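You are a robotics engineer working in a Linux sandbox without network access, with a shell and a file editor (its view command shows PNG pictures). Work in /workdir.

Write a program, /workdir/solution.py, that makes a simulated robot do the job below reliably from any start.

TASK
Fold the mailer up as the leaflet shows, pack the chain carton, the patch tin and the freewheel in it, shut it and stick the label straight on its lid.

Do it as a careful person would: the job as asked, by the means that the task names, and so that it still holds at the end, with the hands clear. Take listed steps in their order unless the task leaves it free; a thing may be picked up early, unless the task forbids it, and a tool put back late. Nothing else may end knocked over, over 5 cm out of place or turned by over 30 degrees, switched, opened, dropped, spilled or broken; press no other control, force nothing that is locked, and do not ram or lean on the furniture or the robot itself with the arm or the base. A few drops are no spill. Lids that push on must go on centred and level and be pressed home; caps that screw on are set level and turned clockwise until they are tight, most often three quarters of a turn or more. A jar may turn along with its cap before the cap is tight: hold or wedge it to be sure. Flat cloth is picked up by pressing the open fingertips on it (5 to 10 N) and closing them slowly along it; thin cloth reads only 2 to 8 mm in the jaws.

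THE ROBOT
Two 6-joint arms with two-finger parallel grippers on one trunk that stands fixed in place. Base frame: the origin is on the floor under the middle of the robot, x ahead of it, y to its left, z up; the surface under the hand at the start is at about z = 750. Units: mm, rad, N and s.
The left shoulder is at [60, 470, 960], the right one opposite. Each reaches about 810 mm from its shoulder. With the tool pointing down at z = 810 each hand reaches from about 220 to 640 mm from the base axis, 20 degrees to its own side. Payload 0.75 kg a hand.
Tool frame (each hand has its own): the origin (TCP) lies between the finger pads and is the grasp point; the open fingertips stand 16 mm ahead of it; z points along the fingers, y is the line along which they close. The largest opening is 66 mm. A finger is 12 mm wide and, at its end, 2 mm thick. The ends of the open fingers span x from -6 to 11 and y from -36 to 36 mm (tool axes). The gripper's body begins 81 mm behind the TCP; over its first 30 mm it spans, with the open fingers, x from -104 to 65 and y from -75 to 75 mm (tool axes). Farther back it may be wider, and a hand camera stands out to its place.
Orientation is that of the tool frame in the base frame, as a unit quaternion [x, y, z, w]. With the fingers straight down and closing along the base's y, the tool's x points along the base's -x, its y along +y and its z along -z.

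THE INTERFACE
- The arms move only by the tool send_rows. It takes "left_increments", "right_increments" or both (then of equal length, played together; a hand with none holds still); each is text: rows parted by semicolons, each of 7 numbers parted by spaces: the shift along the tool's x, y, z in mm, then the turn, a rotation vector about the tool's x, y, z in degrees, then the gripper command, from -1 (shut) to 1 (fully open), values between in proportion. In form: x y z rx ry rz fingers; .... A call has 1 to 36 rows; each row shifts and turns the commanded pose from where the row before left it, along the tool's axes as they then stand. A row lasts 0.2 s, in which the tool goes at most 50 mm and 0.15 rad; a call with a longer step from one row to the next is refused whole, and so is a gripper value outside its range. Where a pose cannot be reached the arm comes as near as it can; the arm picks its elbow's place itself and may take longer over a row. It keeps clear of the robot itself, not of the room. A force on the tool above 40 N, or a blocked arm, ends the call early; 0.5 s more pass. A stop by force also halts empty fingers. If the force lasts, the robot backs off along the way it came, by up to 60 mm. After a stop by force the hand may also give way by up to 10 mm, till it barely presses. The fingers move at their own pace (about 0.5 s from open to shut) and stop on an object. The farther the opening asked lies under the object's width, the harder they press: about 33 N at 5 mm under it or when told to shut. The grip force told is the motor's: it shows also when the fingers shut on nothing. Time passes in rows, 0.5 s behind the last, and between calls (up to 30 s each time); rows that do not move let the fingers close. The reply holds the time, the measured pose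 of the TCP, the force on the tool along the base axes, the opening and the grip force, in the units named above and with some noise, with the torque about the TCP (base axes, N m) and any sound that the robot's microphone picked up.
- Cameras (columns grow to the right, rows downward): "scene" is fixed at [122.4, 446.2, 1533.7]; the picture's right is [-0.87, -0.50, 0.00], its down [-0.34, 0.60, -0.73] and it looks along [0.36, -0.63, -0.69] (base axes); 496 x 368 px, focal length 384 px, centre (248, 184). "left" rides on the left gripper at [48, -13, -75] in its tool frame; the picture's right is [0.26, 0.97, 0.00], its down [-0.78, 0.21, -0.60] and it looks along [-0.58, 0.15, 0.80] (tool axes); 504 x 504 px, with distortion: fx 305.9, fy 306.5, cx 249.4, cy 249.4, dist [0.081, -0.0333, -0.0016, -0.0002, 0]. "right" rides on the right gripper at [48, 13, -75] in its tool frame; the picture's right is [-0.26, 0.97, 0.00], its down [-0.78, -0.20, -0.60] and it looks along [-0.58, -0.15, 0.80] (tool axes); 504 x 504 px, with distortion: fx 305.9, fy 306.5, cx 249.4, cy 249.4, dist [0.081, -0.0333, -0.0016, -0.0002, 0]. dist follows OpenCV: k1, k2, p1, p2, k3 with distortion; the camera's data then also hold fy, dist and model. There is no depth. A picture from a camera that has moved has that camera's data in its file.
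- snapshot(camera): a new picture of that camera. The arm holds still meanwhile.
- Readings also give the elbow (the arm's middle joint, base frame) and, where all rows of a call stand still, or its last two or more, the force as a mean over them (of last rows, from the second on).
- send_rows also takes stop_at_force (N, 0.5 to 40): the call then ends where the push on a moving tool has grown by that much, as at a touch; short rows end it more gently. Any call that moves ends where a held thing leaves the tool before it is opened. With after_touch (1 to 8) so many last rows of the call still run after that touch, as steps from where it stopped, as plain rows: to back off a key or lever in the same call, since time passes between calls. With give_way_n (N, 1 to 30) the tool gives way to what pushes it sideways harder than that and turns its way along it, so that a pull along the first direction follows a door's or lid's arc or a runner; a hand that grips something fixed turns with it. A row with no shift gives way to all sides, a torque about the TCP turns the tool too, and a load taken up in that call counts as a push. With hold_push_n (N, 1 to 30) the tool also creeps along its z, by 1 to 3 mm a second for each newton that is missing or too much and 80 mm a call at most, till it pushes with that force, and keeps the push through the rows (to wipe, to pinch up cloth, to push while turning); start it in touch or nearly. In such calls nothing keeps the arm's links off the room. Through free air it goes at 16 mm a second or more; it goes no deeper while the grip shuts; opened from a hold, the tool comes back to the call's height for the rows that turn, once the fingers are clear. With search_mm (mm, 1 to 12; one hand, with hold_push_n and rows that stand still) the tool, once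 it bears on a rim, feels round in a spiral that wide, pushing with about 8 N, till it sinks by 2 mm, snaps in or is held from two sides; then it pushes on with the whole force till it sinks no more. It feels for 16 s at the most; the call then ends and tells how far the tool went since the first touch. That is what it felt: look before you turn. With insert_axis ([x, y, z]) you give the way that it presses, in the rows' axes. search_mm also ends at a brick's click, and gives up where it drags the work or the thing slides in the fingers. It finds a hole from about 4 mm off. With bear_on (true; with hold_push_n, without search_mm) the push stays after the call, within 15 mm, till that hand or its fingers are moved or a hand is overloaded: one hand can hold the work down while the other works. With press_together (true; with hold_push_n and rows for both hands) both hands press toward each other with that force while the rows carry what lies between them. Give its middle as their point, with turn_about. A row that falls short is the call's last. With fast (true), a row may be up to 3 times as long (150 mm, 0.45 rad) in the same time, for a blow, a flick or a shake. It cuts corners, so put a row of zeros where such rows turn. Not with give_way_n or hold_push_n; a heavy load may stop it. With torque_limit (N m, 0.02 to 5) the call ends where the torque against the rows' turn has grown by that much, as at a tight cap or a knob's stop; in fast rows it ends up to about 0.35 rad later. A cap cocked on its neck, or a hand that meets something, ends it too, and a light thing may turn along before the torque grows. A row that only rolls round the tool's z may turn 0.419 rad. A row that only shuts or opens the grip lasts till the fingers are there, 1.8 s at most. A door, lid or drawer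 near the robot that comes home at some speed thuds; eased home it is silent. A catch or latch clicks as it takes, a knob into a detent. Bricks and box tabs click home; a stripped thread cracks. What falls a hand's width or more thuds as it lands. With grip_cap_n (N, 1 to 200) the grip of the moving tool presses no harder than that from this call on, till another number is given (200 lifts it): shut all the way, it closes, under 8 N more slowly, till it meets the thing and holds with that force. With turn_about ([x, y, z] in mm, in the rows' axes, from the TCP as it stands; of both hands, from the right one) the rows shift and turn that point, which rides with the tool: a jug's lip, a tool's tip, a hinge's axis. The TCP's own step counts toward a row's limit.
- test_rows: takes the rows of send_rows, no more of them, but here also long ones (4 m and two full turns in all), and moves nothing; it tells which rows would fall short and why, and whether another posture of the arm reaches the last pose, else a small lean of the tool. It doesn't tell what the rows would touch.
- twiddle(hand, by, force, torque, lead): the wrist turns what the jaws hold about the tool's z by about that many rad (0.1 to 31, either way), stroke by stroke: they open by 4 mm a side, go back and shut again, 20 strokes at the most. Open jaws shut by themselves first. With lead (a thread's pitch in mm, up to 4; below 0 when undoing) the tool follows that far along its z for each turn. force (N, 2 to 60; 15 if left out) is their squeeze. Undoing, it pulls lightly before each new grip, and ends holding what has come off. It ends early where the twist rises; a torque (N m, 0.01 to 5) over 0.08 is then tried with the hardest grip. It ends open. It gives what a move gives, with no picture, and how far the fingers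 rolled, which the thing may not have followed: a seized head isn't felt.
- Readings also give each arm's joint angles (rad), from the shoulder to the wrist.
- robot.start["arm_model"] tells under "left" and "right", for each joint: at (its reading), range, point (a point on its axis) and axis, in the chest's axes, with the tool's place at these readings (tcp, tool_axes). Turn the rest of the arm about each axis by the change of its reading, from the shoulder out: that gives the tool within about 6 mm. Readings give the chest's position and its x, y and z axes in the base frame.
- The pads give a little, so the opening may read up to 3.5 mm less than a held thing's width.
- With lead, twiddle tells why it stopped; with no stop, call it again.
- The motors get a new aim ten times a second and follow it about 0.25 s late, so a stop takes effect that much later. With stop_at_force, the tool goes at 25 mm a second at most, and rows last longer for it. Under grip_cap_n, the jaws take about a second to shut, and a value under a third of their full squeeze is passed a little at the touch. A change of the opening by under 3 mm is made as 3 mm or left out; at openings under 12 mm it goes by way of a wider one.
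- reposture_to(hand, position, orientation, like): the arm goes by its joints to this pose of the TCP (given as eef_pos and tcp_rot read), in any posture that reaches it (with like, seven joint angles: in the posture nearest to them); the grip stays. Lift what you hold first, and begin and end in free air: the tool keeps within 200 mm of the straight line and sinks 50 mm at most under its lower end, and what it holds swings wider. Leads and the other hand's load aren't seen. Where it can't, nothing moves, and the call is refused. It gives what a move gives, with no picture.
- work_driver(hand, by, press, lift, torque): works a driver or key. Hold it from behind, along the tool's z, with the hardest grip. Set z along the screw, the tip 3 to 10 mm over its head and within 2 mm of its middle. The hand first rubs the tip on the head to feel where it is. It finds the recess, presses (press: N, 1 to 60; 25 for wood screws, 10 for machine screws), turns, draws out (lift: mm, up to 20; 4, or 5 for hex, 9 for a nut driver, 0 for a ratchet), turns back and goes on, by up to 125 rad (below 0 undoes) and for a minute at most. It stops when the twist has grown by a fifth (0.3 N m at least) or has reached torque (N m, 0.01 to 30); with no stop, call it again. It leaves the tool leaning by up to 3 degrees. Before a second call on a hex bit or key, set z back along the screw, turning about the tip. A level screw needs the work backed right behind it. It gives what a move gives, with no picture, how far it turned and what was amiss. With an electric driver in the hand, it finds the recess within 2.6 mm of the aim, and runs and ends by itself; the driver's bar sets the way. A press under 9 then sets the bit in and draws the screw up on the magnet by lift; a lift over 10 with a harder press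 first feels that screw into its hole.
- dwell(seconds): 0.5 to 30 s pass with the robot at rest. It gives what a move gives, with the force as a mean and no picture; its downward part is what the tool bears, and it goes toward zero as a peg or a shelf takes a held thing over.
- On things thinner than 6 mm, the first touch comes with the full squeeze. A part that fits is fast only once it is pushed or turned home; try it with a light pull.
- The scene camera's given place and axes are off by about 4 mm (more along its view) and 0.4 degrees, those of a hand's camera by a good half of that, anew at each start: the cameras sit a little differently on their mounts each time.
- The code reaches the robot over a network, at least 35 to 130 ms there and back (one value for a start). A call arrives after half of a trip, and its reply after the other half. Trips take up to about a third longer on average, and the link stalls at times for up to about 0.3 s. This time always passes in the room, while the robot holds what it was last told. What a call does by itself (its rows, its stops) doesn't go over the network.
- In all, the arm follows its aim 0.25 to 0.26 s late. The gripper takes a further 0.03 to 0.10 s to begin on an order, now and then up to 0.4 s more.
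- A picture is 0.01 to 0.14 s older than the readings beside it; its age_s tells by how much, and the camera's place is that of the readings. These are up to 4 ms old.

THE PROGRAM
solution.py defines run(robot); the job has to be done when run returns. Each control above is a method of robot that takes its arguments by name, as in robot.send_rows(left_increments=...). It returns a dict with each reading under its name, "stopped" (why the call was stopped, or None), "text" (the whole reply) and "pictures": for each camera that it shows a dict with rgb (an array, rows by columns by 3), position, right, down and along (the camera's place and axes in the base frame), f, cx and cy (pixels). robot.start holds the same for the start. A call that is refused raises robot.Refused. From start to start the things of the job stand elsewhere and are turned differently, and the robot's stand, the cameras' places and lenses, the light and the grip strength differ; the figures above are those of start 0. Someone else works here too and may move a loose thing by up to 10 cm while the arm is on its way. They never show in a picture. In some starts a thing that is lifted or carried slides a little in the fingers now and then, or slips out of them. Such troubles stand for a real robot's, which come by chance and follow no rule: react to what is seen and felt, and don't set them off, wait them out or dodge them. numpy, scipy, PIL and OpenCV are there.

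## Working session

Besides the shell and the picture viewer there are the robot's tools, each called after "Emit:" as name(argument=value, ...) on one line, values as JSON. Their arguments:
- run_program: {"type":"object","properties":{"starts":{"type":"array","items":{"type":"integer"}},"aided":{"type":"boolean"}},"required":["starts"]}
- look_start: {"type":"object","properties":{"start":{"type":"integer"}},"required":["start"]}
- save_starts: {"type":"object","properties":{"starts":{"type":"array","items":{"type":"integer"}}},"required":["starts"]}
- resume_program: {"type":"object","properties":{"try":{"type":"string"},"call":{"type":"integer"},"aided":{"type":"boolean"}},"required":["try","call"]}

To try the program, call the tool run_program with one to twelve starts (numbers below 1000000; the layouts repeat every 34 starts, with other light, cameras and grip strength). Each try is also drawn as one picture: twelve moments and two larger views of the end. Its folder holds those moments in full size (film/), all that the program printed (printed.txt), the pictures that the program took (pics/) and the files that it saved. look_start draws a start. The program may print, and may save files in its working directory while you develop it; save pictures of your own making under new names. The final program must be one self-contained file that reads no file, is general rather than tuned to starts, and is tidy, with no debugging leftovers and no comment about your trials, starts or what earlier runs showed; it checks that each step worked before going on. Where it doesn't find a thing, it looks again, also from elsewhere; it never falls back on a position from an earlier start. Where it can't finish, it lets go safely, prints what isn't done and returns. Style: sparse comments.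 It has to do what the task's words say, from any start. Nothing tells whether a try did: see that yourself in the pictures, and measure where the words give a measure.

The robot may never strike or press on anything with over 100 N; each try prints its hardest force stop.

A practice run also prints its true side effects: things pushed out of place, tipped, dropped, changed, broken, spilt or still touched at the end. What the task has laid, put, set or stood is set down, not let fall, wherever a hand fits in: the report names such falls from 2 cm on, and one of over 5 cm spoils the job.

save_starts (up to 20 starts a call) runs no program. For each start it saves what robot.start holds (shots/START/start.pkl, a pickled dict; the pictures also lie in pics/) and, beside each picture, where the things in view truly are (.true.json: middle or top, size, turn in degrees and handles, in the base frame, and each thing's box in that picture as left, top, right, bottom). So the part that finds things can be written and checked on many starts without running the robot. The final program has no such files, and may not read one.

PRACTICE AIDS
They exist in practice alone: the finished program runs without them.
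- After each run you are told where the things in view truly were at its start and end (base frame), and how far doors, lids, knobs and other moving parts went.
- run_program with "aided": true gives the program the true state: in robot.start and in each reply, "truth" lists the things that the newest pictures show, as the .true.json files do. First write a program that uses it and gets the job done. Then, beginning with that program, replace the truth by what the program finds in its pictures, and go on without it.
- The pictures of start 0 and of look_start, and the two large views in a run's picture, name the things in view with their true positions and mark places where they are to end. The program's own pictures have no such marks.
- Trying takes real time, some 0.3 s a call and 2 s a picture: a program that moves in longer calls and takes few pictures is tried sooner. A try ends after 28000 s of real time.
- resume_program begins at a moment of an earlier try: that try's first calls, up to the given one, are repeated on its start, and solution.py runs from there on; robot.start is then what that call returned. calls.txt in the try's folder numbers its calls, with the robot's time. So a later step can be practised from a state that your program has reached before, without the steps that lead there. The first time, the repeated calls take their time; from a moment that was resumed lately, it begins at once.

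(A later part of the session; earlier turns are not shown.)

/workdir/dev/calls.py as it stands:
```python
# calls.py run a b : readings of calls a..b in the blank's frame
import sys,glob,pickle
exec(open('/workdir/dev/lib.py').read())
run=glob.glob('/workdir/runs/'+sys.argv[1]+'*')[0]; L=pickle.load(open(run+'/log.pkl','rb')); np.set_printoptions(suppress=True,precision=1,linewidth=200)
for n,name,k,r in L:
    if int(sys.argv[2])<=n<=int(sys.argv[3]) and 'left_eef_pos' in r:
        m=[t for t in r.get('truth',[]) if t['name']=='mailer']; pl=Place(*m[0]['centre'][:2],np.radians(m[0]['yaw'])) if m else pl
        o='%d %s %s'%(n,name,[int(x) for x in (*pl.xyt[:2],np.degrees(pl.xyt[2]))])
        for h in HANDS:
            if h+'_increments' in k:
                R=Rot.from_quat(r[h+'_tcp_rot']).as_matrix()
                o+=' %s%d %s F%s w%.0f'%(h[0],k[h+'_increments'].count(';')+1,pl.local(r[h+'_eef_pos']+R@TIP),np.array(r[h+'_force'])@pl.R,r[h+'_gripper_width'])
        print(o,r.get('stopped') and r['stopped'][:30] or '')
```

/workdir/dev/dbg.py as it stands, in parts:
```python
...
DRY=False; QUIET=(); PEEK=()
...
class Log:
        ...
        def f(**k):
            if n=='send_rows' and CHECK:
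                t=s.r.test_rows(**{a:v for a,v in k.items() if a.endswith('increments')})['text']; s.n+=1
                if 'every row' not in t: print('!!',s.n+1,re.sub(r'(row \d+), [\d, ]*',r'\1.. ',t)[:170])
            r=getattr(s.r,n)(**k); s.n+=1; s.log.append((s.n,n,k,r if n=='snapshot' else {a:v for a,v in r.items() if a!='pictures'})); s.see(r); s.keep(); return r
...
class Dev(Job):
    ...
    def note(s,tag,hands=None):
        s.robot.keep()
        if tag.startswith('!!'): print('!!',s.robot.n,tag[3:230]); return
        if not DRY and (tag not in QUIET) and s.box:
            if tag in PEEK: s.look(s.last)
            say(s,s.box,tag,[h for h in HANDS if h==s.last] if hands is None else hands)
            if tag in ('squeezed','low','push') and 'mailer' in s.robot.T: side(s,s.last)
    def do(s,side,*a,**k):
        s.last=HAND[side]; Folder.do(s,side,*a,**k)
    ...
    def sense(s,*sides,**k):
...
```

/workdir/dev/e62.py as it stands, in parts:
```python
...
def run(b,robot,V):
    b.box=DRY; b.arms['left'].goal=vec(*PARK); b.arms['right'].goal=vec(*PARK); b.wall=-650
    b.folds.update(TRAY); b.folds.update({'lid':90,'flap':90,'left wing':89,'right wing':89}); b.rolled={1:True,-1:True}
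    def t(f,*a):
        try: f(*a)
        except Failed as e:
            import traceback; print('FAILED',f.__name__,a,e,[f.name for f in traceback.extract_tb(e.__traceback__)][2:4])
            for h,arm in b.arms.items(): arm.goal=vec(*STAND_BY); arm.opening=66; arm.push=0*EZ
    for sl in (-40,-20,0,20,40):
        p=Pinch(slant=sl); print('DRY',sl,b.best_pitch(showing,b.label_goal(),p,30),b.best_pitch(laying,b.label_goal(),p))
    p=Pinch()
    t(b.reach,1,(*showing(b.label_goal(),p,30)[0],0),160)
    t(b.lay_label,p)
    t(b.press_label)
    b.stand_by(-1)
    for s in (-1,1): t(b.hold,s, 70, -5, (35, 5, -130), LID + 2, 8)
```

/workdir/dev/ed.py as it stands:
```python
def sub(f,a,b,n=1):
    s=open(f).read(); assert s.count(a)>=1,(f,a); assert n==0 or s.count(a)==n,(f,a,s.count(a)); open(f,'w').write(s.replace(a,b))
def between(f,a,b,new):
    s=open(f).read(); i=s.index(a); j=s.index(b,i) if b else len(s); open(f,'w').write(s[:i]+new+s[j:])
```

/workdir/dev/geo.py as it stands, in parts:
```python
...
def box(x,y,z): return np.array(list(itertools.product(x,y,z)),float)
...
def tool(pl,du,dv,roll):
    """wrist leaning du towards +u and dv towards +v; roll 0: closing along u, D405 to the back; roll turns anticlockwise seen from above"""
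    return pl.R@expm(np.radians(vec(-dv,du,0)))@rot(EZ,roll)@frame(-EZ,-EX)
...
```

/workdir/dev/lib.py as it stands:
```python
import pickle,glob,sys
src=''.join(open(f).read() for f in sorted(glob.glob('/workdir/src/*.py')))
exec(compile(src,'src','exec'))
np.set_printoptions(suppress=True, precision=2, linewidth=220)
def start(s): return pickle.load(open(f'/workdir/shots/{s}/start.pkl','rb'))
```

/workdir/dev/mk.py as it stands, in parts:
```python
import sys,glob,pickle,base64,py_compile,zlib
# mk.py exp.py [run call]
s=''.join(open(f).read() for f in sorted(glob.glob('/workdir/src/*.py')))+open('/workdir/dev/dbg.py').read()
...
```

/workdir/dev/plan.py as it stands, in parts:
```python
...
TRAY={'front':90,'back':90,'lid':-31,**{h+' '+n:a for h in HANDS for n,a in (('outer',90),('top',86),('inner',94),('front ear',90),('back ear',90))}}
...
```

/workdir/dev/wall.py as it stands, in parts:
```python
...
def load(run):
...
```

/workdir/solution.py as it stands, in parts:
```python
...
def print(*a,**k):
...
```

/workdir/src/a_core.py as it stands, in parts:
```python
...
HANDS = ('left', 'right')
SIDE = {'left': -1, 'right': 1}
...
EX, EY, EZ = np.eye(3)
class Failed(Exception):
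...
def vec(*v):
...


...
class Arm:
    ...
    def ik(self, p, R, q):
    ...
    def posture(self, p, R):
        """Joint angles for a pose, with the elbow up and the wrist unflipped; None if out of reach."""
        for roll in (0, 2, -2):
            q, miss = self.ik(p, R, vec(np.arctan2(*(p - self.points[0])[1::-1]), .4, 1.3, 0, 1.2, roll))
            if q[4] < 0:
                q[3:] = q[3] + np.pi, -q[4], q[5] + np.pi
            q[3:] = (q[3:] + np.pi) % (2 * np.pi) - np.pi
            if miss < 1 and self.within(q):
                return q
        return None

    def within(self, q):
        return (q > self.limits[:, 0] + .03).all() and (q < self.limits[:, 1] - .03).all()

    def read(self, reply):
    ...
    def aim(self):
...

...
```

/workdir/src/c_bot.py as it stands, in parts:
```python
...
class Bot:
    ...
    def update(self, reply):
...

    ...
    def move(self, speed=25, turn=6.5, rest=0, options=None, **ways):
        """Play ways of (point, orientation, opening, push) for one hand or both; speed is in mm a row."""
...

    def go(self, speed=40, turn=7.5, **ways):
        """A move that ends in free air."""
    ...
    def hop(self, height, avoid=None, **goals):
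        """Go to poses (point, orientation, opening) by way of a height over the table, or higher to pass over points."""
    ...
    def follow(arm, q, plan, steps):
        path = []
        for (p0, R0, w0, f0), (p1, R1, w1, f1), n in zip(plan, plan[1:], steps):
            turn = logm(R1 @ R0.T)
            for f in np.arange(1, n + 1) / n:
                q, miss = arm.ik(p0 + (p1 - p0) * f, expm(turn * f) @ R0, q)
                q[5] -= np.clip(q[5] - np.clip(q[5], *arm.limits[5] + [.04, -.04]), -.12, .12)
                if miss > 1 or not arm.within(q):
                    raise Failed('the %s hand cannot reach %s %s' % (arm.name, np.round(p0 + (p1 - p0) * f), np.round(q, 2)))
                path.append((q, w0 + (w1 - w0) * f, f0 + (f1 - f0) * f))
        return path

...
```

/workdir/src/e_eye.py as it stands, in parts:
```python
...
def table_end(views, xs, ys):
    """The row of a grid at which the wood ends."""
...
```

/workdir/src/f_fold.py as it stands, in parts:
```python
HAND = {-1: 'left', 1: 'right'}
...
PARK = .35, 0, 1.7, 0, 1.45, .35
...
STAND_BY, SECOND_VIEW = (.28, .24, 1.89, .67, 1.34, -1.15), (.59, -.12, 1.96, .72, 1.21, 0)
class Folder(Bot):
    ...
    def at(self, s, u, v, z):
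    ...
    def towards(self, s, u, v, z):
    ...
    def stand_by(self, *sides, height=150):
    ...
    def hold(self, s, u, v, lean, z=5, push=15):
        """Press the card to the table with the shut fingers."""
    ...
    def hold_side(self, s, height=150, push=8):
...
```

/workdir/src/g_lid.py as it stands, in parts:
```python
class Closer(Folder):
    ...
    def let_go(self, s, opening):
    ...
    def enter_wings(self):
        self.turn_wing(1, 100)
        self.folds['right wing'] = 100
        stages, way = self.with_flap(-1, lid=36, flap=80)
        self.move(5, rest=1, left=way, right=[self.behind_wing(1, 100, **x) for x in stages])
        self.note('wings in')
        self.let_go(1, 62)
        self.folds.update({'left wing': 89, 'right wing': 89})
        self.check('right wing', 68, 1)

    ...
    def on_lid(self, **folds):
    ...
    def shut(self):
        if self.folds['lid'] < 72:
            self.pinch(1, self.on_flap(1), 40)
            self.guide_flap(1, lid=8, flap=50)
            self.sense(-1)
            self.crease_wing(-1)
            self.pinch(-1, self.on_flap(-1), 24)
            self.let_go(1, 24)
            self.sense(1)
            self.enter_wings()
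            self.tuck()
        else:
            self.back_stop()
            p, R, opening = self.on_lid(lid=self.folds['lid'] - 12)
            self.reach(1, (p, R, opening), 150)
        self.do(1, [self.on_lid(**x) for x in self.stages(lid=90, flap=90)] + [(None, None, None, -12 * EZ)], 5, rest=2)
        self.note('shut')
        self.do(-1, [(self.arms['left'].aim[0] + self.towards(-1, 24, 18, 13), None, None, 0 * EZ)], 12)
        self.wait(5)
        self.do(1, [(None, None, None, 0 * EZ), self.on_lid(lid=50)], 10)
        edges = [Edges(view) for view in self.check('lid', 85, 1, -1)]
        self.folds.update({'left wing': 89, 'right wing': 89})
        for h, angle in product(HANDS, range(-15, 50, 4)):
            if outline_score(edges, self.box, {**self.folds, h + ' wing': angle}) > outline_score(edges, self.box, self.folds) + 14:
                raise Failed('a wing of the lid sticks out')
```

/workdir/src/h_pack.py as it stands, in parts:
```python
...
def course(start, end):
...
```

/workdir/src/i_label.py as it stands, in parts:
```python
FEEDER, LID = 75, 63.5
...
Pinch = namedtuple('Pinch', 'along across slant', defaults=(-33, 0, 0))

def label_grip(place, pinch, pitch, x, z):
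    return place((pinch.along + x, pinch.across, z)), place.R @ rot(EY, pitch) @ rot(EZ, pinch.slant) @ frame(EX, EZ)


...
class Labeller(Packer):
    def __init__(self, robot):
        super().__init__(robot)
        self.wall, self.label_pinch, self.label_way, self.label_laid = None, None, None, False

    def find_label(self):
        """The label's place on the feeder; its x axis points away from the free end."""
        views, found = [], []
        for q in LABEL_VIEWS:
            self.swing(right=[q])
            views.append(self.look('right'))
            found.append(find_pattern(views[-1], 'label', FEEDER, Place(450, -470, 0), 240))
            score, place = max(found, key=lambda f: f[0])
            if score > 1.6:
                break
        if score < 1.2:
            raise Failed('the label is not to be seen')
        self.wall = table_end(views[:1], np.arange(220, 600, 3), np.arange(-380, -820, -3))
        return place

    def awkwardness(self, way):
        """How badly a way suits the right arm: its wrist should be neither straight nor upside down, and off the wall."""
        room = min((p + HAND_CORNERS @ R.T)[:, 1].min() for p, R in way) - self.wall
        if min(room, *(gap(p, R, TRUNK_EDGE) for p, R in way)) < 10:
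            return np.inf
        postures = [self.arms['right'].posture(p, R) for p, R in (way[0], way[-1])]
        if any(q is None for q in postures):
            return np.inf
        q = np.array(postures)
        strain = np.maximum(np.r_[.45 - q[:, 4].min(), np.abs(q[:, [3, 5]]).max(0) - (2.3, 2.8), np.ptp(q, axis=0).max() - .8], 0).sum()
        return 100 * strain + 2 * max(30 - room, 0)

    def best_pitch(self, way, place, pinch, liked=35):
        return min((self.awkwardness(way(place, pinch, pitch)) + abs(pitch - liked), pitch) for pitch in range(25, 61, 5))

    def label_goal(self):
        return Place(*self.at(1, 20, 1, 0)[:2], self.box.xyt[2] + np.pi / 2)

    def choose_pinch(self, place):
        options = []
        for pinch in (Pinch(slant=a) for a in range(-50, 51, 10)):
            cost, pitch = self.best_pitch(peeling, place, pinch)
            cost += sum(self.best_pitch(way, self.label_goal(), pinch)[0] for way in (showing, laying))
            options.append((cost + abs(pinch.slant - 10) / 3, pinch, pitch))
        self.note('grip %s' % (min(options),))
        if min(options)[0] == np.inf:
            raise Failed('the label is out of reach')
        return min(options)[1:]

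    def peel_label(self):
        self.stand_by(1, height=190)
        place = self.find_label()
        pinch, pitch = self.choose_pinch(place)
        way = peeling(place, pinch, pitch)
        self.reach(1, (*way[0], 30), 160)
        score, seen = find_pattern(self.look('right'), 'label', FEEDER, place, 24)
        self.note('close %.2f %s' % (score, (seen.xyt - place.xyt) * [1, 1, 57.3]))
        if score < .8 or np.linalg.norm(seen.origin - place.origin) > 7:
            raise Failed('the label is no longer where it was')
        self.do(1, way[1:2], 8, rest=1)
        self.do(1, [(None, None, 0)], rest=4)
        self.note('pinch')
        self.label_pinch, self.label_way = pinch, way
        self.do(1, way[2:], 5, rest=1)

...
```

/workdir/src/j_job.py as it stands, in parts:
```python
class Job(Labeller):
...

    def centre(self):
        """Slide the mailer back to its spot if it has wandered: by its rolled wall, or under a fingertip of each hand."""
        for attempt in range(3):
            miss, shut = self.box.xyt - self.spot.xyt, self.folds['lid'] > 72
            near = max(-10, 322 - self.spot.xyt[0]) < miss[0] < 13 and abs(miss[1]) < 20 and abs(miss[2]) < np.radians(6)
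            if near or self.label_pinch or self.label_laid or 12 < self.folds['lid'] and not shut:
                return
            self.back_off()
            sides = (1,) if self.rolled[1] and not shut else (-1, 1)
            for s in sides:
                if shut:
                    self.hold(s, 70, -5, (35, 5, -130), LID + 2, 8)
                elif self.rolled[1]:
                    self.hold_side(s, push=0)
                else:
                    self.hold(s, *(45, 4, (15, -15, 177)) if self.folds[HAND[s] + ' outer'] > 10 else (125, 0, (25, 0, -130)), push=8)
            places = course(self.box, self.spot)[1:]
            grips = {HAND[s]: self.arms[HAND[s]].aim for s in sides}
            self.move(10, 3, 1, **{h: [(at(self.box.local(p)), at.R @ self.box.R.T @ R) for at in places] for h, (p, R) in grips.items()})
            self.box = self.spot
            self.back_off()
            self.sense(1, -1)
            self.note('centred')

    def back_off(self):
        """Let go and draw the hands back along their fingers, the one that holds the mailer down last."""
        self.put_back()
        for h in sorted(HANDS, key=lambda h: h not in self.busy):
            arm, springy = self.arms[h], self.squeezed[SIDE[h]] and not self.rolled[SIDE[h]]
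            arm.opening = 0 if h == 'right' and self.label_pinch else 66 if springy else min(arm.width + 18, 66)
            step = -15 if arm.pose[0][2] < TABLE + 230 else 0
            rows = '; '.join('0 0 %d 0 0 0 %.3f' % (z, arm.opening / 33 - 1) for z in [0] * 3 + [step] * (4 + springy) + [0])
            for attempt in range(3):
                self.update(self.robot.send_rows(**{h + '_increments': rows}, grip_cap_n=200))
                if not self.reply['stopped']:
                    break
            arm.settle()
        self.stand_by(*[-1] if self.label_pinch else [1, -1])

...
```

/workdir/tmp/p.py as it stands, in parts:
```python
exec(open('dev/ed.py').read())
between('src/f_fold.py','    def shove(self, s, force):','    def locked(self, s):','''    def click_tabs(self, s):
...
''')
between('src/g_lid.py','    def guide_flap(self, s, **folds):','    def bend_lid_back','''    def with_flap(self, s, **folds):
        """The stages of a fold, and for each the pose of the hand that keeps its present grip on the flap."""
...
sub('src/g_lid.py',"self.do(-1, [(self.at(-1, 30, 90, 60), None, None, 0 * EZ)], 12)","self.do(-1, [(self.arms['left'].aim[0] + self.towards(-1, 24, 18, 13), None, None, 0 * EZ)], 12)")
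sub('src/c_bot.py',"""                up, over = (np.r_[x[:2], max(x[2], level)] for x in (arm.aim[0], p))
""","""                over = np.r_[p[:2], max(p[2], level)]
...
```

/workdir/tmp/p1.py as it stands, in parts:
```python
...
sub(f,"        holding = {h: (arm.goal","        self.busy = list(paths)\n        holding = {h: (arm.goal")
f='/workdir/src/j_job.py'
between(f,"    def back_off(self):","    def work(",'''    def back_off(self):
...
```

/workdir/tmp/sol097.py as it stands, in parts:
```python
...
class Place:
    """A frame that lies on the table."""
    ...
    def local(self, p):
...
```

```bash
cd /workdir; grep -n "Place(38" solution.py; python - <<'E'
import pickle,numpy as np
np.set_printoptions(suppress=True,precision=1)
for r,a,b in (('111_start157',470,485),):
    st,S=pickle.load(open('/workdir/runs/%s/states.pkl'%r,'rb'))
    for n in range(a,b): print(n,S[n]['mem']['spot'][1],S[n]['mem']['box'][1],S[n]['T']['mailer']['centre'])
E
python dev/calls.py 111_start157 470 480 2>&1 | cut -c1-170
```

```text
2010:        self.spot = Place(386, -12, -np.pi / 2)
470 [386.  -12.   -1.6] [358.5 -22.   -1.6] [357.0, -21.0, 751.0]
471 [386.  -12.   -1.6] [358.5 -22.   -1.6] [357.0, -21.0, 751.0]
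472 [386.  -12.   -1.6] [358.5 -22.   -1.6] [357.0, -21.0, 751.0]
473 [386.  -12.   -1.6] [358.5 -22.   -1.6] [357.0, -21.0, 751.0]
474 [386.  -12.   -1.6] [358.5 -22.   -1.6] [357.0, -21.0, 751.0]
475 [386.  -12.   -1.6] [358.5 -22.   -1.6] [357.0, -21.0, 751.0]
476 [386.  -12.   -1.6] [358.5 -22.   -1.6] [357.0, -21.0, 751.0]
477 [386.  -12.   -1.6] [358.5 -22.   -1.6] [381.0, -13.0, 751.0]
478 [386.  -12.   -1.6] [386.  -12.   -1.6] [385.0, -6.0, 751.0]
479 [386.  -12.   -1.6] [386.  -12.   -1.6] [390.0, -27.0, 751.0]
480 [386.  -12.   -1.6] [386.  -12.   -1.6] [390.0, -27.0, 751.0]
481 [386.  -12.   -1.6] [386.  -12.   -1.6] [390.0, -27.0, 751.0]
482 [386.  -12.   -1.6] [386.  -12.   -1.6] [390.0, -27.0, 751.0]
483 [386.  -12.   -1.6] [386.  -12.   -1.6] [390.0, -27.0, 751.0]
484 [386.  -12.   -1.6] [393.5 -28.   -1.5] [390.0, -27.0, 751.0]
470 send_rows [357, -21, -89] l8 [-308.3   13.7  205.4] F[ 1.1 -0.5 -4.8] w66 
471 send_rows [357, -21, -89] r8 [267.    2.1 203. ] F[-1.  -0.3 -6.2] w66 
472 send_rows [357, -21, -89] l6 [-276.3   -0.6  167.3] F[-0.1  1.9  2.6] w66 r6 [235.4 -10.8 168.1] F[0.3 2.  3.3] w66 
473 send_rows [357, -21, -89] l31 [-71.8  -7.   81.2] F[2.2 2.1 1.9] w0 
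474 send_rows [357, -21, -89] l5 [-69.9  -6.6  67. ] F[ 0.   0.9 14. ] w0 
475 send_rows [357, -21, -89] r31 [69.6 -5.3 77.4] F[-1.   0.8  3.8] w0 
476 send_rows [357, -21, -89] r5 [69.8 -8.8 63.2] F[-2.4  0.9 10.9] w0 
477 send_rows [381, -13, -89] l6 [-70.8  -5.2  67.1] F[-5.9 -8.8 10.6] w0 r6 [68.9 -8.2 62.8] F[ 10.2 -12.2  12.6] w0 
478 send_rows [385, -6, -91] l8 [-101.2   -4.4   93.7] F[ 5.8  6.7 -4.3] w18 
479 send_rows [390, -27, -88] r8 [ 90.1 -12.1  89.8] F[-4.9  7.6 -4.3] w18 
480 send_rows [390, -27, -88] l30 [-285.5  -32.5  169.4] F[ 3.6  7.2 -2.8] w66 r30 [228.1 -51.7 169. ] F[-2.6  8.4 -2.4] w66 
```

```bash
cd /workdir; python - <<'E'
exec(open('dev/ed.py').read())
# joint limits
sub('src/a_core.py',"""    def within(self, q):
        return (q > self.limits[:, 0] + .03).all() and (q < self.limits[:, 1] - .03).all()
""","""    def margin(self, q):
        \"\"\"How far the joints are from their limits, less a little for safety.\"\"\"
        return min((q - self.limits[:, 0]).min(), (self.limits[:, 1] - q).min()) - .03
""")
sub('src/a_core.py',"if miss < 1 and self.within(q):","if miss < 1 and self.margin(q) > 0:")
sub('src/c_bot.py',"""        path = []
        for (p0, R0, w0, f0)""","""        path, least = [], min(arm.margin(q) - .002, 0)
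        for (p0, R0, w0, f0)""")
sub('src/c_bot.py',"if miss > 1 or not arm.within(q):","if miss > 1 or arm.margin(q) < least:")
# label
between('src/i_label.py',"        postures = [self.arms['right'].posture(p, R) for p, R in (way[0], way[-1])]","    def best_pitch","""        arm = self.arms['right']
        q = [arm.posture(*way[0])]
        for pose in way[1:] if q[0] is not None else ():
            x, miss = arm.ik(*pose, q[-1])
            q += [x] * bool(miss < 1 and arm.margin(x) > 0)
        if len(q) < len(way):
            return np.inf
        q = np.array(q)
        strain = np.r_[.45 - q[:, 4].min(), 4 * (q[:, 1].max() - 1.08), np.abs(q[:, [3, 5]]).max(0) - (2.3, 2.8), np.ptp(q, axis=0).max() - .8]
        return 100 * np.maximum(strain, 0).sum() + 2 * max(30 - room, 0)

""")
between('src/i_label.py',"    def label_goal(self):","    def peel_label","""    def best_pinch(self, place, box):
        \"\"\"How awkward the best pinch is for bringing the label from its place to the box; that pinch and the pitch to peel at.\"\"\"
        options = []
        for pinch in (Pinch(slant=a) for a in range(-50, 51, 10)):
            cost, pitch = self.best_pitch(peeling, place, pinch)
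            if cost < np.inf:
                cost += sum(self.best_pitch(way, on_lid(box), pinch)[0] for way in (showing, laying))
            options.append((cost + abs(pinch.slant - 10) / 3, pinch, pitch))
        self.note('grip %s' % (min(options),))
        return min(options)

    def label_spot(self):
        spots = {turn: Place(388, -28, np.radians(turn - 90)) for turn in (0, 9, 18)}
        return spots[min(spots, key=lambda turn: self.best_pinch(self.label_home, spots[turn])[0] + turn)]

""")
sub('src/i_label.py',"""        pinch, pitch = self.choose_pinch(place)
""","""        cost, pinch, pitch = self.best_pinch(place, self.box)
        if cost == np.inf:
            raise Failed('the label is out of reach')
""")
sub('src/i_label.py',"self.label_goal()","label_goal(self.box)",0)
sub('src/i_label.py',"on_lid(box)","label_goal(box)")
sub('src/i_label.py',"def label_grip(","""def label_goal(box):
    return Place(*box((20, 1, 0))[:2], box.xyt[2] + np.pi / 2)


def label_grip(""")
sub('src/i_label.py',"self.wall, self.label_pinch, self.label_way, self.label_laid = None, None, None, False","self.wall = self.label_home = self.label_pinch = self.label_way = None\n        self.label_laid = False")
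sub('src/i_label.py',"""        self.wall = table_end(views[:1], np.arange(220, 600, 3), np.arange(-380, -820, -3))
""","""        self.label_home, self.wall = place, table_end(views[:1], np.arange(220, 600, 3), np.arange(-380, -820, -3))
""")
sub('src/j_job.py',"self.spot = Place(386, -12, -np.pi / 2)","self.spot = self.label_spot()")
# wings
sub('src/g_lid.py',"""            self.let_go(1, 24)
            self.sense(1)
""","""            self.let_go(1, 24)
            self.do(-1, [(None, None, None, -5 * EZ)])
            self.sense(1)
""")
sub('src/g_lid.py',"""        self.move(5, rest=1, left=way, right=""","""        self.move(5, rest=1, left=[(*pose, None, 0 * EZ) for pose in way], right=""")
# centring
between('src/j_job.py',"    def centre(self):","    def back_off(self):",'''    def grasp_mailer(self):
        """Get a hold to slide the mailer by, as suits its state. Gives the hands that hold, and their way to let go."""
        if self.folds['lid'] > 72:
            for s in (-1, 1):
                self.hold(s, 70, -5, (35, 5, -130), LID + 2, 8)
        elif self.rolled[-1] and self.folds['lid'] > 12:
            self.hop(120, **{h: (self.at(s, 165, -10, 38), self.tool(s, 45, 0, 90), 50) for h, s in SIDE.items()})
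            self.move(8, rest=1, **{h: [(self.at(s, 96, -10, 38),), (None, None, None, self.towards(s, -7, 0, 0))] for h, s in SIDE.items()})
            return {h: self.spot.R @ vec(20 * s, 0, 0) for h, s in SIDE.items()}
        elif self.rolled[1]:
            self.hold_side(1, push=0)
            return {'right': 0 * EZ}
        else:
            for s in (-1, 1):
                self.hold(s, *(45, 4, (15, -15, 177)) if self.folds[HAND[s] + ' outer'] > 10 else (125, 0, (25, 0, -130)), push=8)
        return dict.fromkeys(HANDS, 12 * EZ)

    def centre(self):
        """Slide the mailer back to its spot if it has wandered."""
        for attempt in range(3):
            miss, leeway = self.box.xyt - self.spot.xyt, .6 if self.folds['lid'] > 72 else 1
            near = max(-10, 322 - self.spot.xyt[0]) < miss[0] < 13 and abs(miss[1]) < 20 * leeway and abs(miss[2]) < np.radians(6) * leeway
            if near or self.label_pinch or self.label_laid:
                return
            self.back_off()
            releases, places = self.grasp_mailer(), course(self.box, self.spot)[1:]
            grips = {h: self.arms[h].aim for h in releases}
            self.move(10, 3, 1, **{h: [(at(self.box.local(p)), at.R @ self.box.R.T @ R) for at in places] for h, (p, R) in grips.items()})
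            self.move(10, **{h: [(None, None, None, 0 * EZ), (self.arms[h].aim[0] + away,)] for h, away in releases.items()})
            self.box = self.spot
            self.back_off()
            self.sense(1, -1)
            self.note('centred')

''')
E
grep -n "within" src/*.py dev/dbg.py dev/geo.py dev/plan.py
cat > dev/e63.py <<'E'
@guarded
def run(b,robot,V):
    b.box=DRY; b.arms['left'].goal=vec(*PARK); b.arms['right'].goal=vec(*PARK); b.wall=-650; b.back_off=lambda:b.stand_by(1,-1)
    b.folds.update(TRAY); b.rolled={1:True,-1:True}
    def t(f,*a):
        try: f(*a)
        except Failed as e:
            import traceback; print('FAILED',f.__name__,a,e,[f.name for f in traceback.extract_tb(e.__traceback__)][2:4])
            for h,arm in b.arms.items(): arm.goal=vec(*STAND_BY); arm.opening=66; arm.push=0*EZ
    b.spot=Place(350,-25,-np.pi/2)
    b.folds.update({'lid':14,'flap':42,'left wing':96,'right wing':14})
    t(b.centre)
    b.box=DRY; b.folds.update({'lid':59,'flap':67,'left wing':96,'right wing':89})
    t(b.centre)
E
python dev/mk.py dev/e63.py; for a in "340 -46 -112" "340 -46 -68" "385 -60 -100" "310 10 -80" "310 -40 -105" "390 20 -75"; do echo == $a; python dev/dry.py 19 $a; done
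```

```text
src/e_eye.py:141:    """The mailer's best place within a reach and a turn of the given one, and the mean score of the edges in view."""
== 340 -46 -112
DRY t(b.centre) | self.hop(120, **{h: (self.at(s, 16 -> r:rail|slab -1 r:f+|slab 5
DRY t(b.centre) | self.move(8, rest=1, **{h: [(self. -> r:rail|slab -1
DRY t(b.centre) | self.move(10, 3, 1, **{h: [(at(sel -> r:rail|right wing -16 r:body|right wing 1 r:d405|flap 4
== 340 -46 -68
DRY t(b.centre) | self.hop(120, **{h: (self.at(s, 16 -> l:rail|slab -1 l:f-|slab 5
DRY t(b.centre) | self.move(8, rest=1, **{h: [(self. -> l:rail|slab -1
DRY t(b.centre) | self.move(10, 3, 1, **{h: [(at(sel -> r:d405|flap -2 r:rail|right wing 6
DRY t(b.centre) | self.move(10, **{h: [(None, None,  -> r:d405|flap -2
== 385 -60 -100
DRY t(b.centre) | self.move(10, 3, 1, **{h: [(at(sel -> r:rail|right wing -27 r:d405|flap -8 r:body|right wing 2
DRY t(b.centre) | self.move(10, **{h: [(None, None,  -> r:rail|right wing -27 r:d405|flap -7 r:body|right wing 5
== 310 10 -80
DRY t(b.centre) | self.hop(120, **{h: (self.at(s, 16 -> l:rail|slab 5
DRY t(b.centre) | self.move(10, 3, 1, **{h: [(at(sel -> l:d405|flap -3 l:d405|lid -2 l:rail|left wing 2
DRY t(b.centre) | self.move(10, **{h: [(None, None,  -> l:d405|flap -3 l:d405|lid -2 l:d405|left wing 2
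== 310 -40 -105
DRY t(b.centre) | self.hop(120, **{h: (self.at(s, 16 -> r:rail|slab -1 r:f+|slab 1
DRY t(b.centre) | self.move(8, rest=1, **{h: [(self. -> r:rail|slab -1 r:f+|slab 3
DRY t(b.centre) | self.move(10, 3, 1, **{h: [(at(sel -> r:rail|right wing -11 r:body|right wing 5 r:d405|flap 6
DRY t(b.centre) | self.move(10, **{h: [(None, None,  -> r:rail|right wing -11 r:body|right wing 5
== 390 20 -75
DRY t(b.centre) | self.move(8, rest=1, **{h: [(self. -> r:rail|right wing 6
DRY t(b.centre) | self.move(10, 3, 1, **{h: [(at(sel -> l:d405|flap -10 l:rail|left wing 3
DRY t(b.centre) | self.move(10, **{h: [(None, None,  -> l:d405|flap -7 l:rail|left wing 3
```

```bash
cd /workdir; sed -i 's/self.at(s, 165, -10, 38), self.tool(s, 45, 0, 90), 50)/self.at(s, 150, 6, 40), self.tool(s, 45, 6, 90), 50)/; s/self.at(s, 96, -10, 38)/self.at(s, 96, 0, 40)/' src/j_job.py; python dev/mk.py dev/e63.py; for a in "340 -46 -112" "340 -46 -68" "385 -60 -100" "310 10 -80" "310 -40 -105" "390 20 -75"; do echo == $a; python dev/dry.py 19 $a | grep -v "self.move(10"; done
sed -i 's/b.label_goal()/label_goal(b.box)/g; s/for sl in (-40,-20,0,20,40)/for sl in (-40,-30,0,20)/; s/print(.DRY.,sl,\(.*\))$/print("DRY",sl,"%.0f %d %.0f %d"%(*b.best_pitch(showing,label_goal(b.box),p,30),*b.best_pitch(laying,label_goal(b.box),p)))/; s/p=Pinch()$/p=Pinch(slant=-30 if DRY.xyt[2]>-1.45 else 0)/' dev/e62.py; python dev/mk.py dev/e62.py; for a in "388 -28 -90" "401 -40 -94" "388 -28 -81" "388 -28 -72" "401 -40 -68" "378 -16 -68" "378 -40 -76"; do echo == $a; python dev/dry.py 19 $a | tr '\n' ' '; echo; done
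```

```text
== 340 -46 -112
DRY t(b.centre) | self.move(8, rest=1, **{h: [(self. -> r:rail|right wing 6
== 340 -46 -68
DRY t(b.centre) | self.move(8, rest=1, **{h: [(self. -> r:rail|right wing 6
== 385 -60 -100
DRY t(b.centre) | self.move(8, rest=1, **{h: [(self. -> r:rail|right wing 6
== 310 10 -80
DRY t(b.centre) | self.move(8, rest=1, **{h: [(self. -> r:rail|right wing 4
== 310 -40 -105
DRY t(b.centre) | self.move(8, rest=1, **{h: [(self. -> r:rail|right wing 4
== 390 20 -75
DRY t(b.centre) | self.move(8, rest=1, **{h: [(self. -> r:rail|right wing -2
== 388 -28 -90
DRY -40 24 25 66 30 DRY -30 12 25 10 25 DRY 0 0 30 0 35 DRY 20 0 30 0 35 
== 401 -40 -94
DRY -40 26 25 inf 25 DRY -30 12 25 10 25 DRY 0 0 30 0 35 DRY 20 0 30 0 35 FAILED press_label () the left hand cannot reach [434. -84. 824.] [ 0.8  1.2  0.5  0.7  1.2 -1.1] ['do', 'do'] 
== 388 -28 -81
DRY -40 17 25 18 30 DRY -30 8 25 8 30 DRY 0 0 30 0 35 DRY 20 0 30 0 35 DRY t(b.lay_label,p) | self.do(1, way[2:4], 3, rest=1) -> r:body|slab -6 
== 388 -28 -72
DRY -40 12 25 14 30 DRY -30 5 25 5 30 DRY 0 0 30 0 35 DRY 20 15 30 39 35 DRY t(b.lay_label,p) | self.do(1, way[2:4], 3, rest=1) -> r:body|slab -3 DRY t(b.lay_label,p) | self.do(1, [(None, None, 12), (Non -> r:body|slab -4 
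== 401 -40 -68
DRY -40 9 25 11 30 DRY -30 5 25 5 30 DRY 0 0 30 0 35 DRY 20 35 60 56 60 FAILED hold (-1, 70, -5, (35, 5, -130), 65.5, 8) the left hand cannot reach [370.  23. 900.] ['reach', 'hop'] DRY t(b.lay_label,p) | self.do(1, way[2:4], 3, rest=1) -> r:body|slab -3 DRY t(b.lay_label,p) | self.do(1, [(None, None, 12), (Non -> r:body|slab 3 
== 378 -16 -68
DRY -40 12 25 21 35 DRY -30 5 25 5 30 DRY 0 0 30 0 35 DRY 20 31 30 50 30 FAILED hold (-1, 70, -5, (35, 5, -130), 65.5, 8) the left hand cannot reach [347.  47. 900.] ['reach', 'hop'] DRY t(b.lay_label,p) | self.do(1, [(None, None, 12), (Non -> r:body|slab -8 
== 378 -40 -76
DRY -40 10 25 17 35 DRY -30 5 25 9 35 DRY 0 0 30 0 35 DRY 20 0 30 18 35 DRY t(b.lay_label,p) | self.do(1, way[2:4], 3, rest=1) -> r:body|slab -0 DRY t(b.lay_label,p) | self.reach(-1, (self.at(1, 20, 22, -> r:body|slab -0 l:rail|r:rail 8 DRY t(b.lay_label,p) | self.do(-1, [(self.at(1, 20, 22, L -> r:body|slab -0 l:rail|r:rail 9 DRY t(b.lay_label,p) | self.do(1, [(None, None, 12), (Non -> r:body|slab -0 l:rail|r:rail 11 
```

```bash
cd /workdir; sed -n 1,60p dev/geo.py | cut -c1-260
```

```text
# offline clearance checker and schematic renderer
exec(open('/workdir/dev/lib.py').read())
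import mujoco, itertools
from scipy.spatial import ConvexHull
def box(x,y,z): return np.array(list(itertools.product(x,y,z)),float)
def finger(s):
    P=[]
    for d,x0,x1,y0,y1 in ((0,0,9.5,0,2),(16,-6,15,1,7.5),(60,-23,30,5,25),(66,-25,32,6,26),(90,-20,25,8,28)):
        P+=[(x-4.7,s*y,-d) for x in (x0,x1) for y in (y0,y1)]
    return np.array(P,float)
G={'f+':finger(1),'f-':finger(-1),'rail':box((-25,21),(-76,76),(-90,-117)),'cam':box((42,64),(-16,28),(-88,-112)),
   'd405':box((-120,-70),(-23,23),(-110,-157)),'mount':box((-80,30),(-25,25),(-125,-160)),'body':box((-32,28),(-38,38),(-117,-215)),'wrist':box((-30,25),(-32,32),(-215,-290))}
def hull(P): return P[ConvexHull(P).vertices]
PV={n:hull(np.array([(u,v,z) for u,v in p[3] for z in (0,CARD)])) for n,p in PANELS.items()}
FIX={'slab':box((-200,178),(-700,700),(600,838)),'table':box((100,900),(-700,400),(700,750))}
MESH={**{h[0]+':'+n:(P*[1,-1 if h=='left' and n=='cam' else 1,1]) for h in HANDS for n,P in G.items()},**PV,**FIX}
names=list(MESH)
xml='<mujoco><asset>'+''.join('<mesh name="m%d" vertex="%s"/>'%(i,' '.join('%.5f'%x for x in (MESH[n]/1000).ravel())) for i,n in enumerate(names))+'</asset><worldbody>'+''.join('<body mocap="true"><geom type="mesh" mesh="m%d"/></body>'%i for i in range(len(nam
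M=mujoco.MjModel.from_xml_string(xml); Dd=mujoco.MjData(M)
def poses(place,folds,**hands):
    T={n:(np.zeros(3),np.eye(3)) for n in FIX}
    fr=panel_frames(place,folds); T.update({n:fr[n] for n in PANELS})
    for h,(p,R,w) in hands.items():
        for n in G: T[h[0]+':'+n]=(p+R[:,1]*w/2*{'f+':1,'f-':-1}.get(n,0),R)
    return T
EQ={n:ConvexHull(P).equations for n,P in MESH.items()}
def sat(a,c,T):
    f=lambda a,c:((((MESH[c]@T[c][1].T+T[c][0]-T[a][0])@T[a][1])@EQ[a][:,:3].T).min(0)+EQ[a][:,3]).max()
    return max(f(a,c),f(c,a))
def clear(place,folds,lim=12,**hands):
    T=poses(place,folds,**hands)
    for n,(t,R) in T.items():
        i=names.index(n); Dd.mocap_pos[i]=t/1000; Dd.mocap_quat[i]=Rot.from_matrix(R).as_quat()[[3,0,1,2]]
    mujoco.mj_kinematics(M,Dd); out={}
    for a in T:
        if ':' not in a: continue
        for c in T:
            if ':' in c and c[0]<=a[0]: continue
            d=mujoco.mj_geomDistance(M,Dd,names.index(a),names.index(c),.05,None)*1000
            if abs(d)<1e-3: d=sat(a,c,T)
            if d<(6 if c=='slab' else lim+10*(':' in c)): out[a,c]=d
    if any(w<66 for p,R,w in hands.values()):
        out.update({k:d for k,d in clear(place,folds,lim,**{h:(p,R,66) for h,(p,R,w) in hands.items()}).items() if k[1]=='slab'})
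    return out
def fmt(o): return ' '.join('%s|%s %.0f'%(a,c,d) for (a,c),d in sorted(o.items(),key=lambda x:x[1]))
def draw(place,folds,az=0,el=30,size=420,span=520,centre=(0,20,70),**hands):
    T=poses(place,folds,**hands); a,e=np.radians(az),np.radians(el)
    al=place.R@vec(-np.sin(a)*np.cos(e),np.cos(a)*np.cos(e),-np.sin(e)); ri=place.R@vec(np.cos(a),np.sin(a),0); C=np.column_stack([ri,np.cross(al,ri),al])
    img=np.full((size,size,3),255,np.uint8); Z=np.full((size,size),1e9); yy,xx=np.mgrid[:size,:size]; ID=np.zeros((size,size),int); k=0
    for n,(t,R) in T.items():
        if n in FIX: continue
        P=((MESH[n]@R.T+t-place(centre))@C)*size/span+[size/2,size/2,0]; H=ConvexHull(P); k+=1
        col=vec(110,170,210) if n in PANELS else vec(220,140,120) if n[0]=='l' else vec(120,190,120)
        for s,q in zip(H.simplices,H.equations):
            if q[2]>-1e-4: continue
            m=np.zeros((size,size),np.uint8); cv2.fillConvexPoly(m,np.round(P[s,:2]*16).astype(np.int32),1,8,4)
            z=np.clip(-(q[0]*xx+q[1]*yy+q[3])/q[2],P[s,2].min(),P[s,2].max()); m=(m>0)&(z<Z); Z[m]=z[m]; ID[m]=k; img[m]=col*(.65+.35*abs(q[:3]@unit((.3,.5,.8))))
    img[(ID!=np.roll(ID,1,0))|(ID!=np.roll(ID,1,1))]=0
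    return img
def lean(h,p,tilt,roll=0):
```

```bash
cd /workdir && wc -l src/*.py && cat src/a_core.py
```

```text
  223 src/a_core.py
  118 src/b_flat.py
  247 src/c_bot.py
   88 src/d_box.py
  183 src/e_eye.py
  409 src/f_fold.py
  155 src/g_lid.py
  265 src/h_pack.py
  173 src/i_label.py
  199 src/j_job.py
 2060 total
import re
from collections import namedtuple
from contextlib import suppress
from functools import cached_property
from itertools import product

import cv2
import numpy as np
from scipy.ndimage import gaussian_filter1d
from scipy.optimize import least_squares
from scipy.spatial.transform import Rotation as Rot

TABLE = 750.0
HANDS = ('left', 'right')
SIDE = {'left': -1, 'right': 1}
JOINTS = [0, 1, 3, 4, 5, 6]
EX, EY, EZ = np.eye(3)


class Failed(Exception):
    pass


def vec(*v):
    return np.array(v, float)


def unit(v):
    v = np.asarray(v, float)
    return v / np.linalg.norm(v)


def sind(deg):
    return np.sin(np.radians(deg))


def cosd(deg):
    return np.cos(np.radians(deg))


def expm(w):
    a = np.sqrt(w @ w)
    if a < 1e-12:
        return np.eye(3)
    x, y, z = w / a
    K = np.array([[0, -z, y], [z, 0, -x], [-y, x, 0]])
    return np.eye(3) + np.sin(a) * K + (1 - np.cos(a)) * K @ K


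def logm(R):
    return Rot.from_matrix(R).as_rotvec()


def rot(axis, deg):
    return expm(unit(axis) * np.radians(deg))


def frame(z, y):
    z = unit(z)
    y = unit(np.asarray(y, float) - z * np.dot(y, z))
    return np.column_stack([np.cross(y, z), y, z])


def cross(a, b):
    return a[..., [1, 2, 0]] * b[..., [2, 0, 1]] - a[..., [2, 0, 1]] * b[..., [1, 2, 0]]


DOWN = frame(-EZ, EY)
TIP = vec(4.7, 0, 16)
# The gripper's bulk behind its fingertips, as boxes in the tool's axes
BULK = np.array([((-25, -76, -117), (21, 76, -90)), ((-120, -23, -157), (-70, 23, -110)),
                 ((-80, -38, -215), (30, 38, -117)), ((20, -28, -112), (64, 28, -88))], float)
TRUNK_EDGE = np.array([(x, y, z) for x, z in ((178, 838), (178, 808), (148, 838)) for y in range(-600, 600, 12)], float)


def gap(p, R, points):
    """The least distance of points from the bulk of a hand at a pose."""
    local = ((points - p) @ R)[:, None]
    return np.linalg.norm(local - np.clip(local, BULK[:, 0], BULK[:, 1]), axis=2).min()


class Arm:
    """Kinematics of one arm. Poses are those of the point between the fingertips."""
    STIFFNESS = vec(150, 320, 330, 50, 115, 30) * 1000

    def __init__(self, name, start):
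        self.name = name
        m = start['arm_model'][name]
        self.at = np.array(m['at'])[JOINTS]
        self.limits = np.array(m['range'])[JOINTS]
        self.axes = np.array([unit(m['axis'][j]) for j in JOINTS])
        self.points = np.array(m['point'])[JOINTS] + vec(0, 0, round(start['chest position'][2]))
        self.tcp = np.array(m['tcp']) + vec(0, 0, round(start['chest position'][2]))
        self.tool = Rot.from_matrix(np.array(m['tool_axes']).T).as_matrix()
        self.offset = np.zeros(6)
        self.mount = np.zeros(6)
        self.balance = np.ones(3)
        self.read(start)
        self.opening = 66.0
        self.settle()

    def settle(self):
        """Take the measured pose as the commanded one."""
        self.cmd, self.push = self.raw, np.zeros(3)
        self.goal = self.q.copy()
        self.lag = np.zeros(6)

    def stall(self):
        """Take it that the command has stopped short where the arm is."""
        self.goal = self.q.copy()
        self.cmd = self.fk(self.q - self.lag)[:2]

    def fk(self, q):
        R, t = np.eye(3), np.zeros(3)
        axes, points = np.empty((6, 3)), np.empty((6, 3))
        for j in range(6):
            axes[j], points[j] = R @ self.axes[j], R @ self.points[j] + t
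            Q = expm(axes[j] * (q[j] - self.at[j]))
            R, t = Q @ R, Q @ (t - points[j]) + points[j]
        p = R @ self.tcp + t
        return p, R @ self.tool, cross(axes, p - points).T, axes.T

    def true(self, q):
        p, R, Jp, Jr = self.fk(q + self.offset)
        return p + R @ TIP, R, Jp + cross(Jr.T, R @ TIP).T, Jr

    def ik(self, p, R, q):
        q = q.copy()
        for _ in range(40):
            p0, R0, Jp, Jr = self.true(q)
            e = np.r_[p - p0, 200 * logm(R @ R0.T)]
            if np.abs(e).max() < .02:
                break
            J = np.vstack([Jp, 200 * Jr])
            d = np.linalg.solve(J.T @ J + np.eye(6), J.T @ e)
            q += d * min(1, .3 / np.abs(d).max())
        return q, np.abs(e).max()

    def posture(self, p, R):
        """Joint angles for a pose, with the elbow up and the wrist unflipped; None if out of reach."""
        for roll in (0, 2, -2):
            q, miss = self.ik(p, R, vec(np.arctan2(*(p - self.points[0])[1::-1]), .4, 1.3, 0, 1.2, roll))
            if q[4] < 0:
                q[3:] = q[3] + np.pi, -q[4], q[5] + np.pi
            q[3:] = (q[3:] + np.pi) % (2 * np.pi) - np.pi
            if miss < 1 and self.margin(q) > 0:
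                return q
        return None

    def margin(self, q):
        """How far the joints are from their limits, less a little for safety."""
        return min((q - self.limits[:, 0]).min(), (self.limits[:, 1] - q).min()) - .03

    def read(self, reply):
        n = self.name
        self.raw = np.array(reply[n + '_eef_pos']), Rot.from_quat(reply[n + '_tcp_rot']).as_matrix()
        q = np.array(reply[n + '_joint angles'])[JOINTS]
        p, _, Jp, _ = self.fk(q)
        self.q = q + Jp.T @ np.linalg.solve(Jp @ Jp.T + 3e3 * np.eye(3), self.raw[0] - p)
        self.width = reply[n + '_gripper_width']
        self.force = np.array(reply[n + '_force'])

    @property
    def pose(self):
        return self.true(self.q)[:2]

    @property
    def aim(self):
        return self.true(self.goal)[:2]

    def friction(self, q):
        """How far the joints rest off their command after turning up and after turning down."""
        p, R = self.fk(q)[:2]
        reach = np.linalg.norm((p - 200 * R[:, 2] - self.points[1])[:2]) - 450
        return vec(-2.5, -11 + .028 * reach, -8, -2, 0, -3) / 1000, vec(2.5, 27 + .075 * reach, 7.5, 2, 7, 3) / 1000

    def trim(self, gain):
        """Put a miss in free air down to the command, so that the next row makes up for it."""
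        p0, R0 = self.fk(self.goal)[:2]
        p1, R1 = self.fk(self.goal + gain * (self.q - self.goal))[:2]
        self.cmd = self.cmd[0] + p1 - p0, R1 @ R0.T @ self.cmd[1]

    def row(self, q, opening, push):
        """One row towards joint angles q, leading each joint by its friction and by what it takes to push."""
        lo, hi = self.friction(q)
        self.lag = np.clip(self.lag - (q - self.goal) * (hi - lo) / .004, lo, hi)
        self.goal, self.opening, self.push = q, opening, push
        p1, R1 = self.fk(q - self.lag + push @ self.true(q)[2] / self.STIFFNESS)[:2]
        p0, R0 = self.cmd
        shift, turn = R0.T @ (p1 - p0), logm(R0.T @ R1)
        shift *= min(1, 49.5 / max(np.linalg.norm(shift), 1e-9))
        turn *= min(1, .148 / max(np.linalg.norm(turn), 1e-9))
        row = np.round(np.r_[shift, np.degrees(turn), opening / 33 - 1], 3)
        self.cmd = p0 + R0 @ row[:3], R0 @ expm(np.radians(row[3:6]))
        return ' '.join('%.3f' % x for x in row)


def camera_pose(pic):
    R = np.column_stack([pic['right'], pic['down'], pic['along']])
    return np.array(pic['position'], float), Rot.from_matrix(R).as_matrix()


def project(pic, X, pose):
    c = (np.asarray(X, float) - pose[0]) @ pose[1]
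    z = np.maximum(c[..., 2], 1e-3)
    x, y = c[..., 0] / z, c[..., 1] / z
    if 'dist' in pic:
        k1, k2, p1, p2, k3 = pic['dist']
        r2 = np.minimum(x * x + y * y, 2.0)
        k = 1 + k1 * r2 + k2 * r2 ** 2 + k3 * r2 ** 3
        x, y = x * k + 2 * p1 * x * y + p2 * (r2 + 2 * x * x), y * k + p1 * (r2 + 2 * y * y) + 2 * p2 * x * y
    return np.clip(np.stack([pic['f'] * x + pic['cx'], pic.get('fy', pic['f']) * y + pic['cy']], -1), -9999, 9999)


def sample(img, px):
    px = px.astype(np.float32)
    shape = px.shape[:-1]
    px = px.reshape(shape[0], -1, 2)
    return cv2.remap(img, px[..., 0], px[..., 1], cv2.INTER_LINEAR).reshape(shape + img.shape[2:])


def nudge(pose, x):
    return pose[0] + x[:3], expm(x[3:6]) @ pose[1]
```

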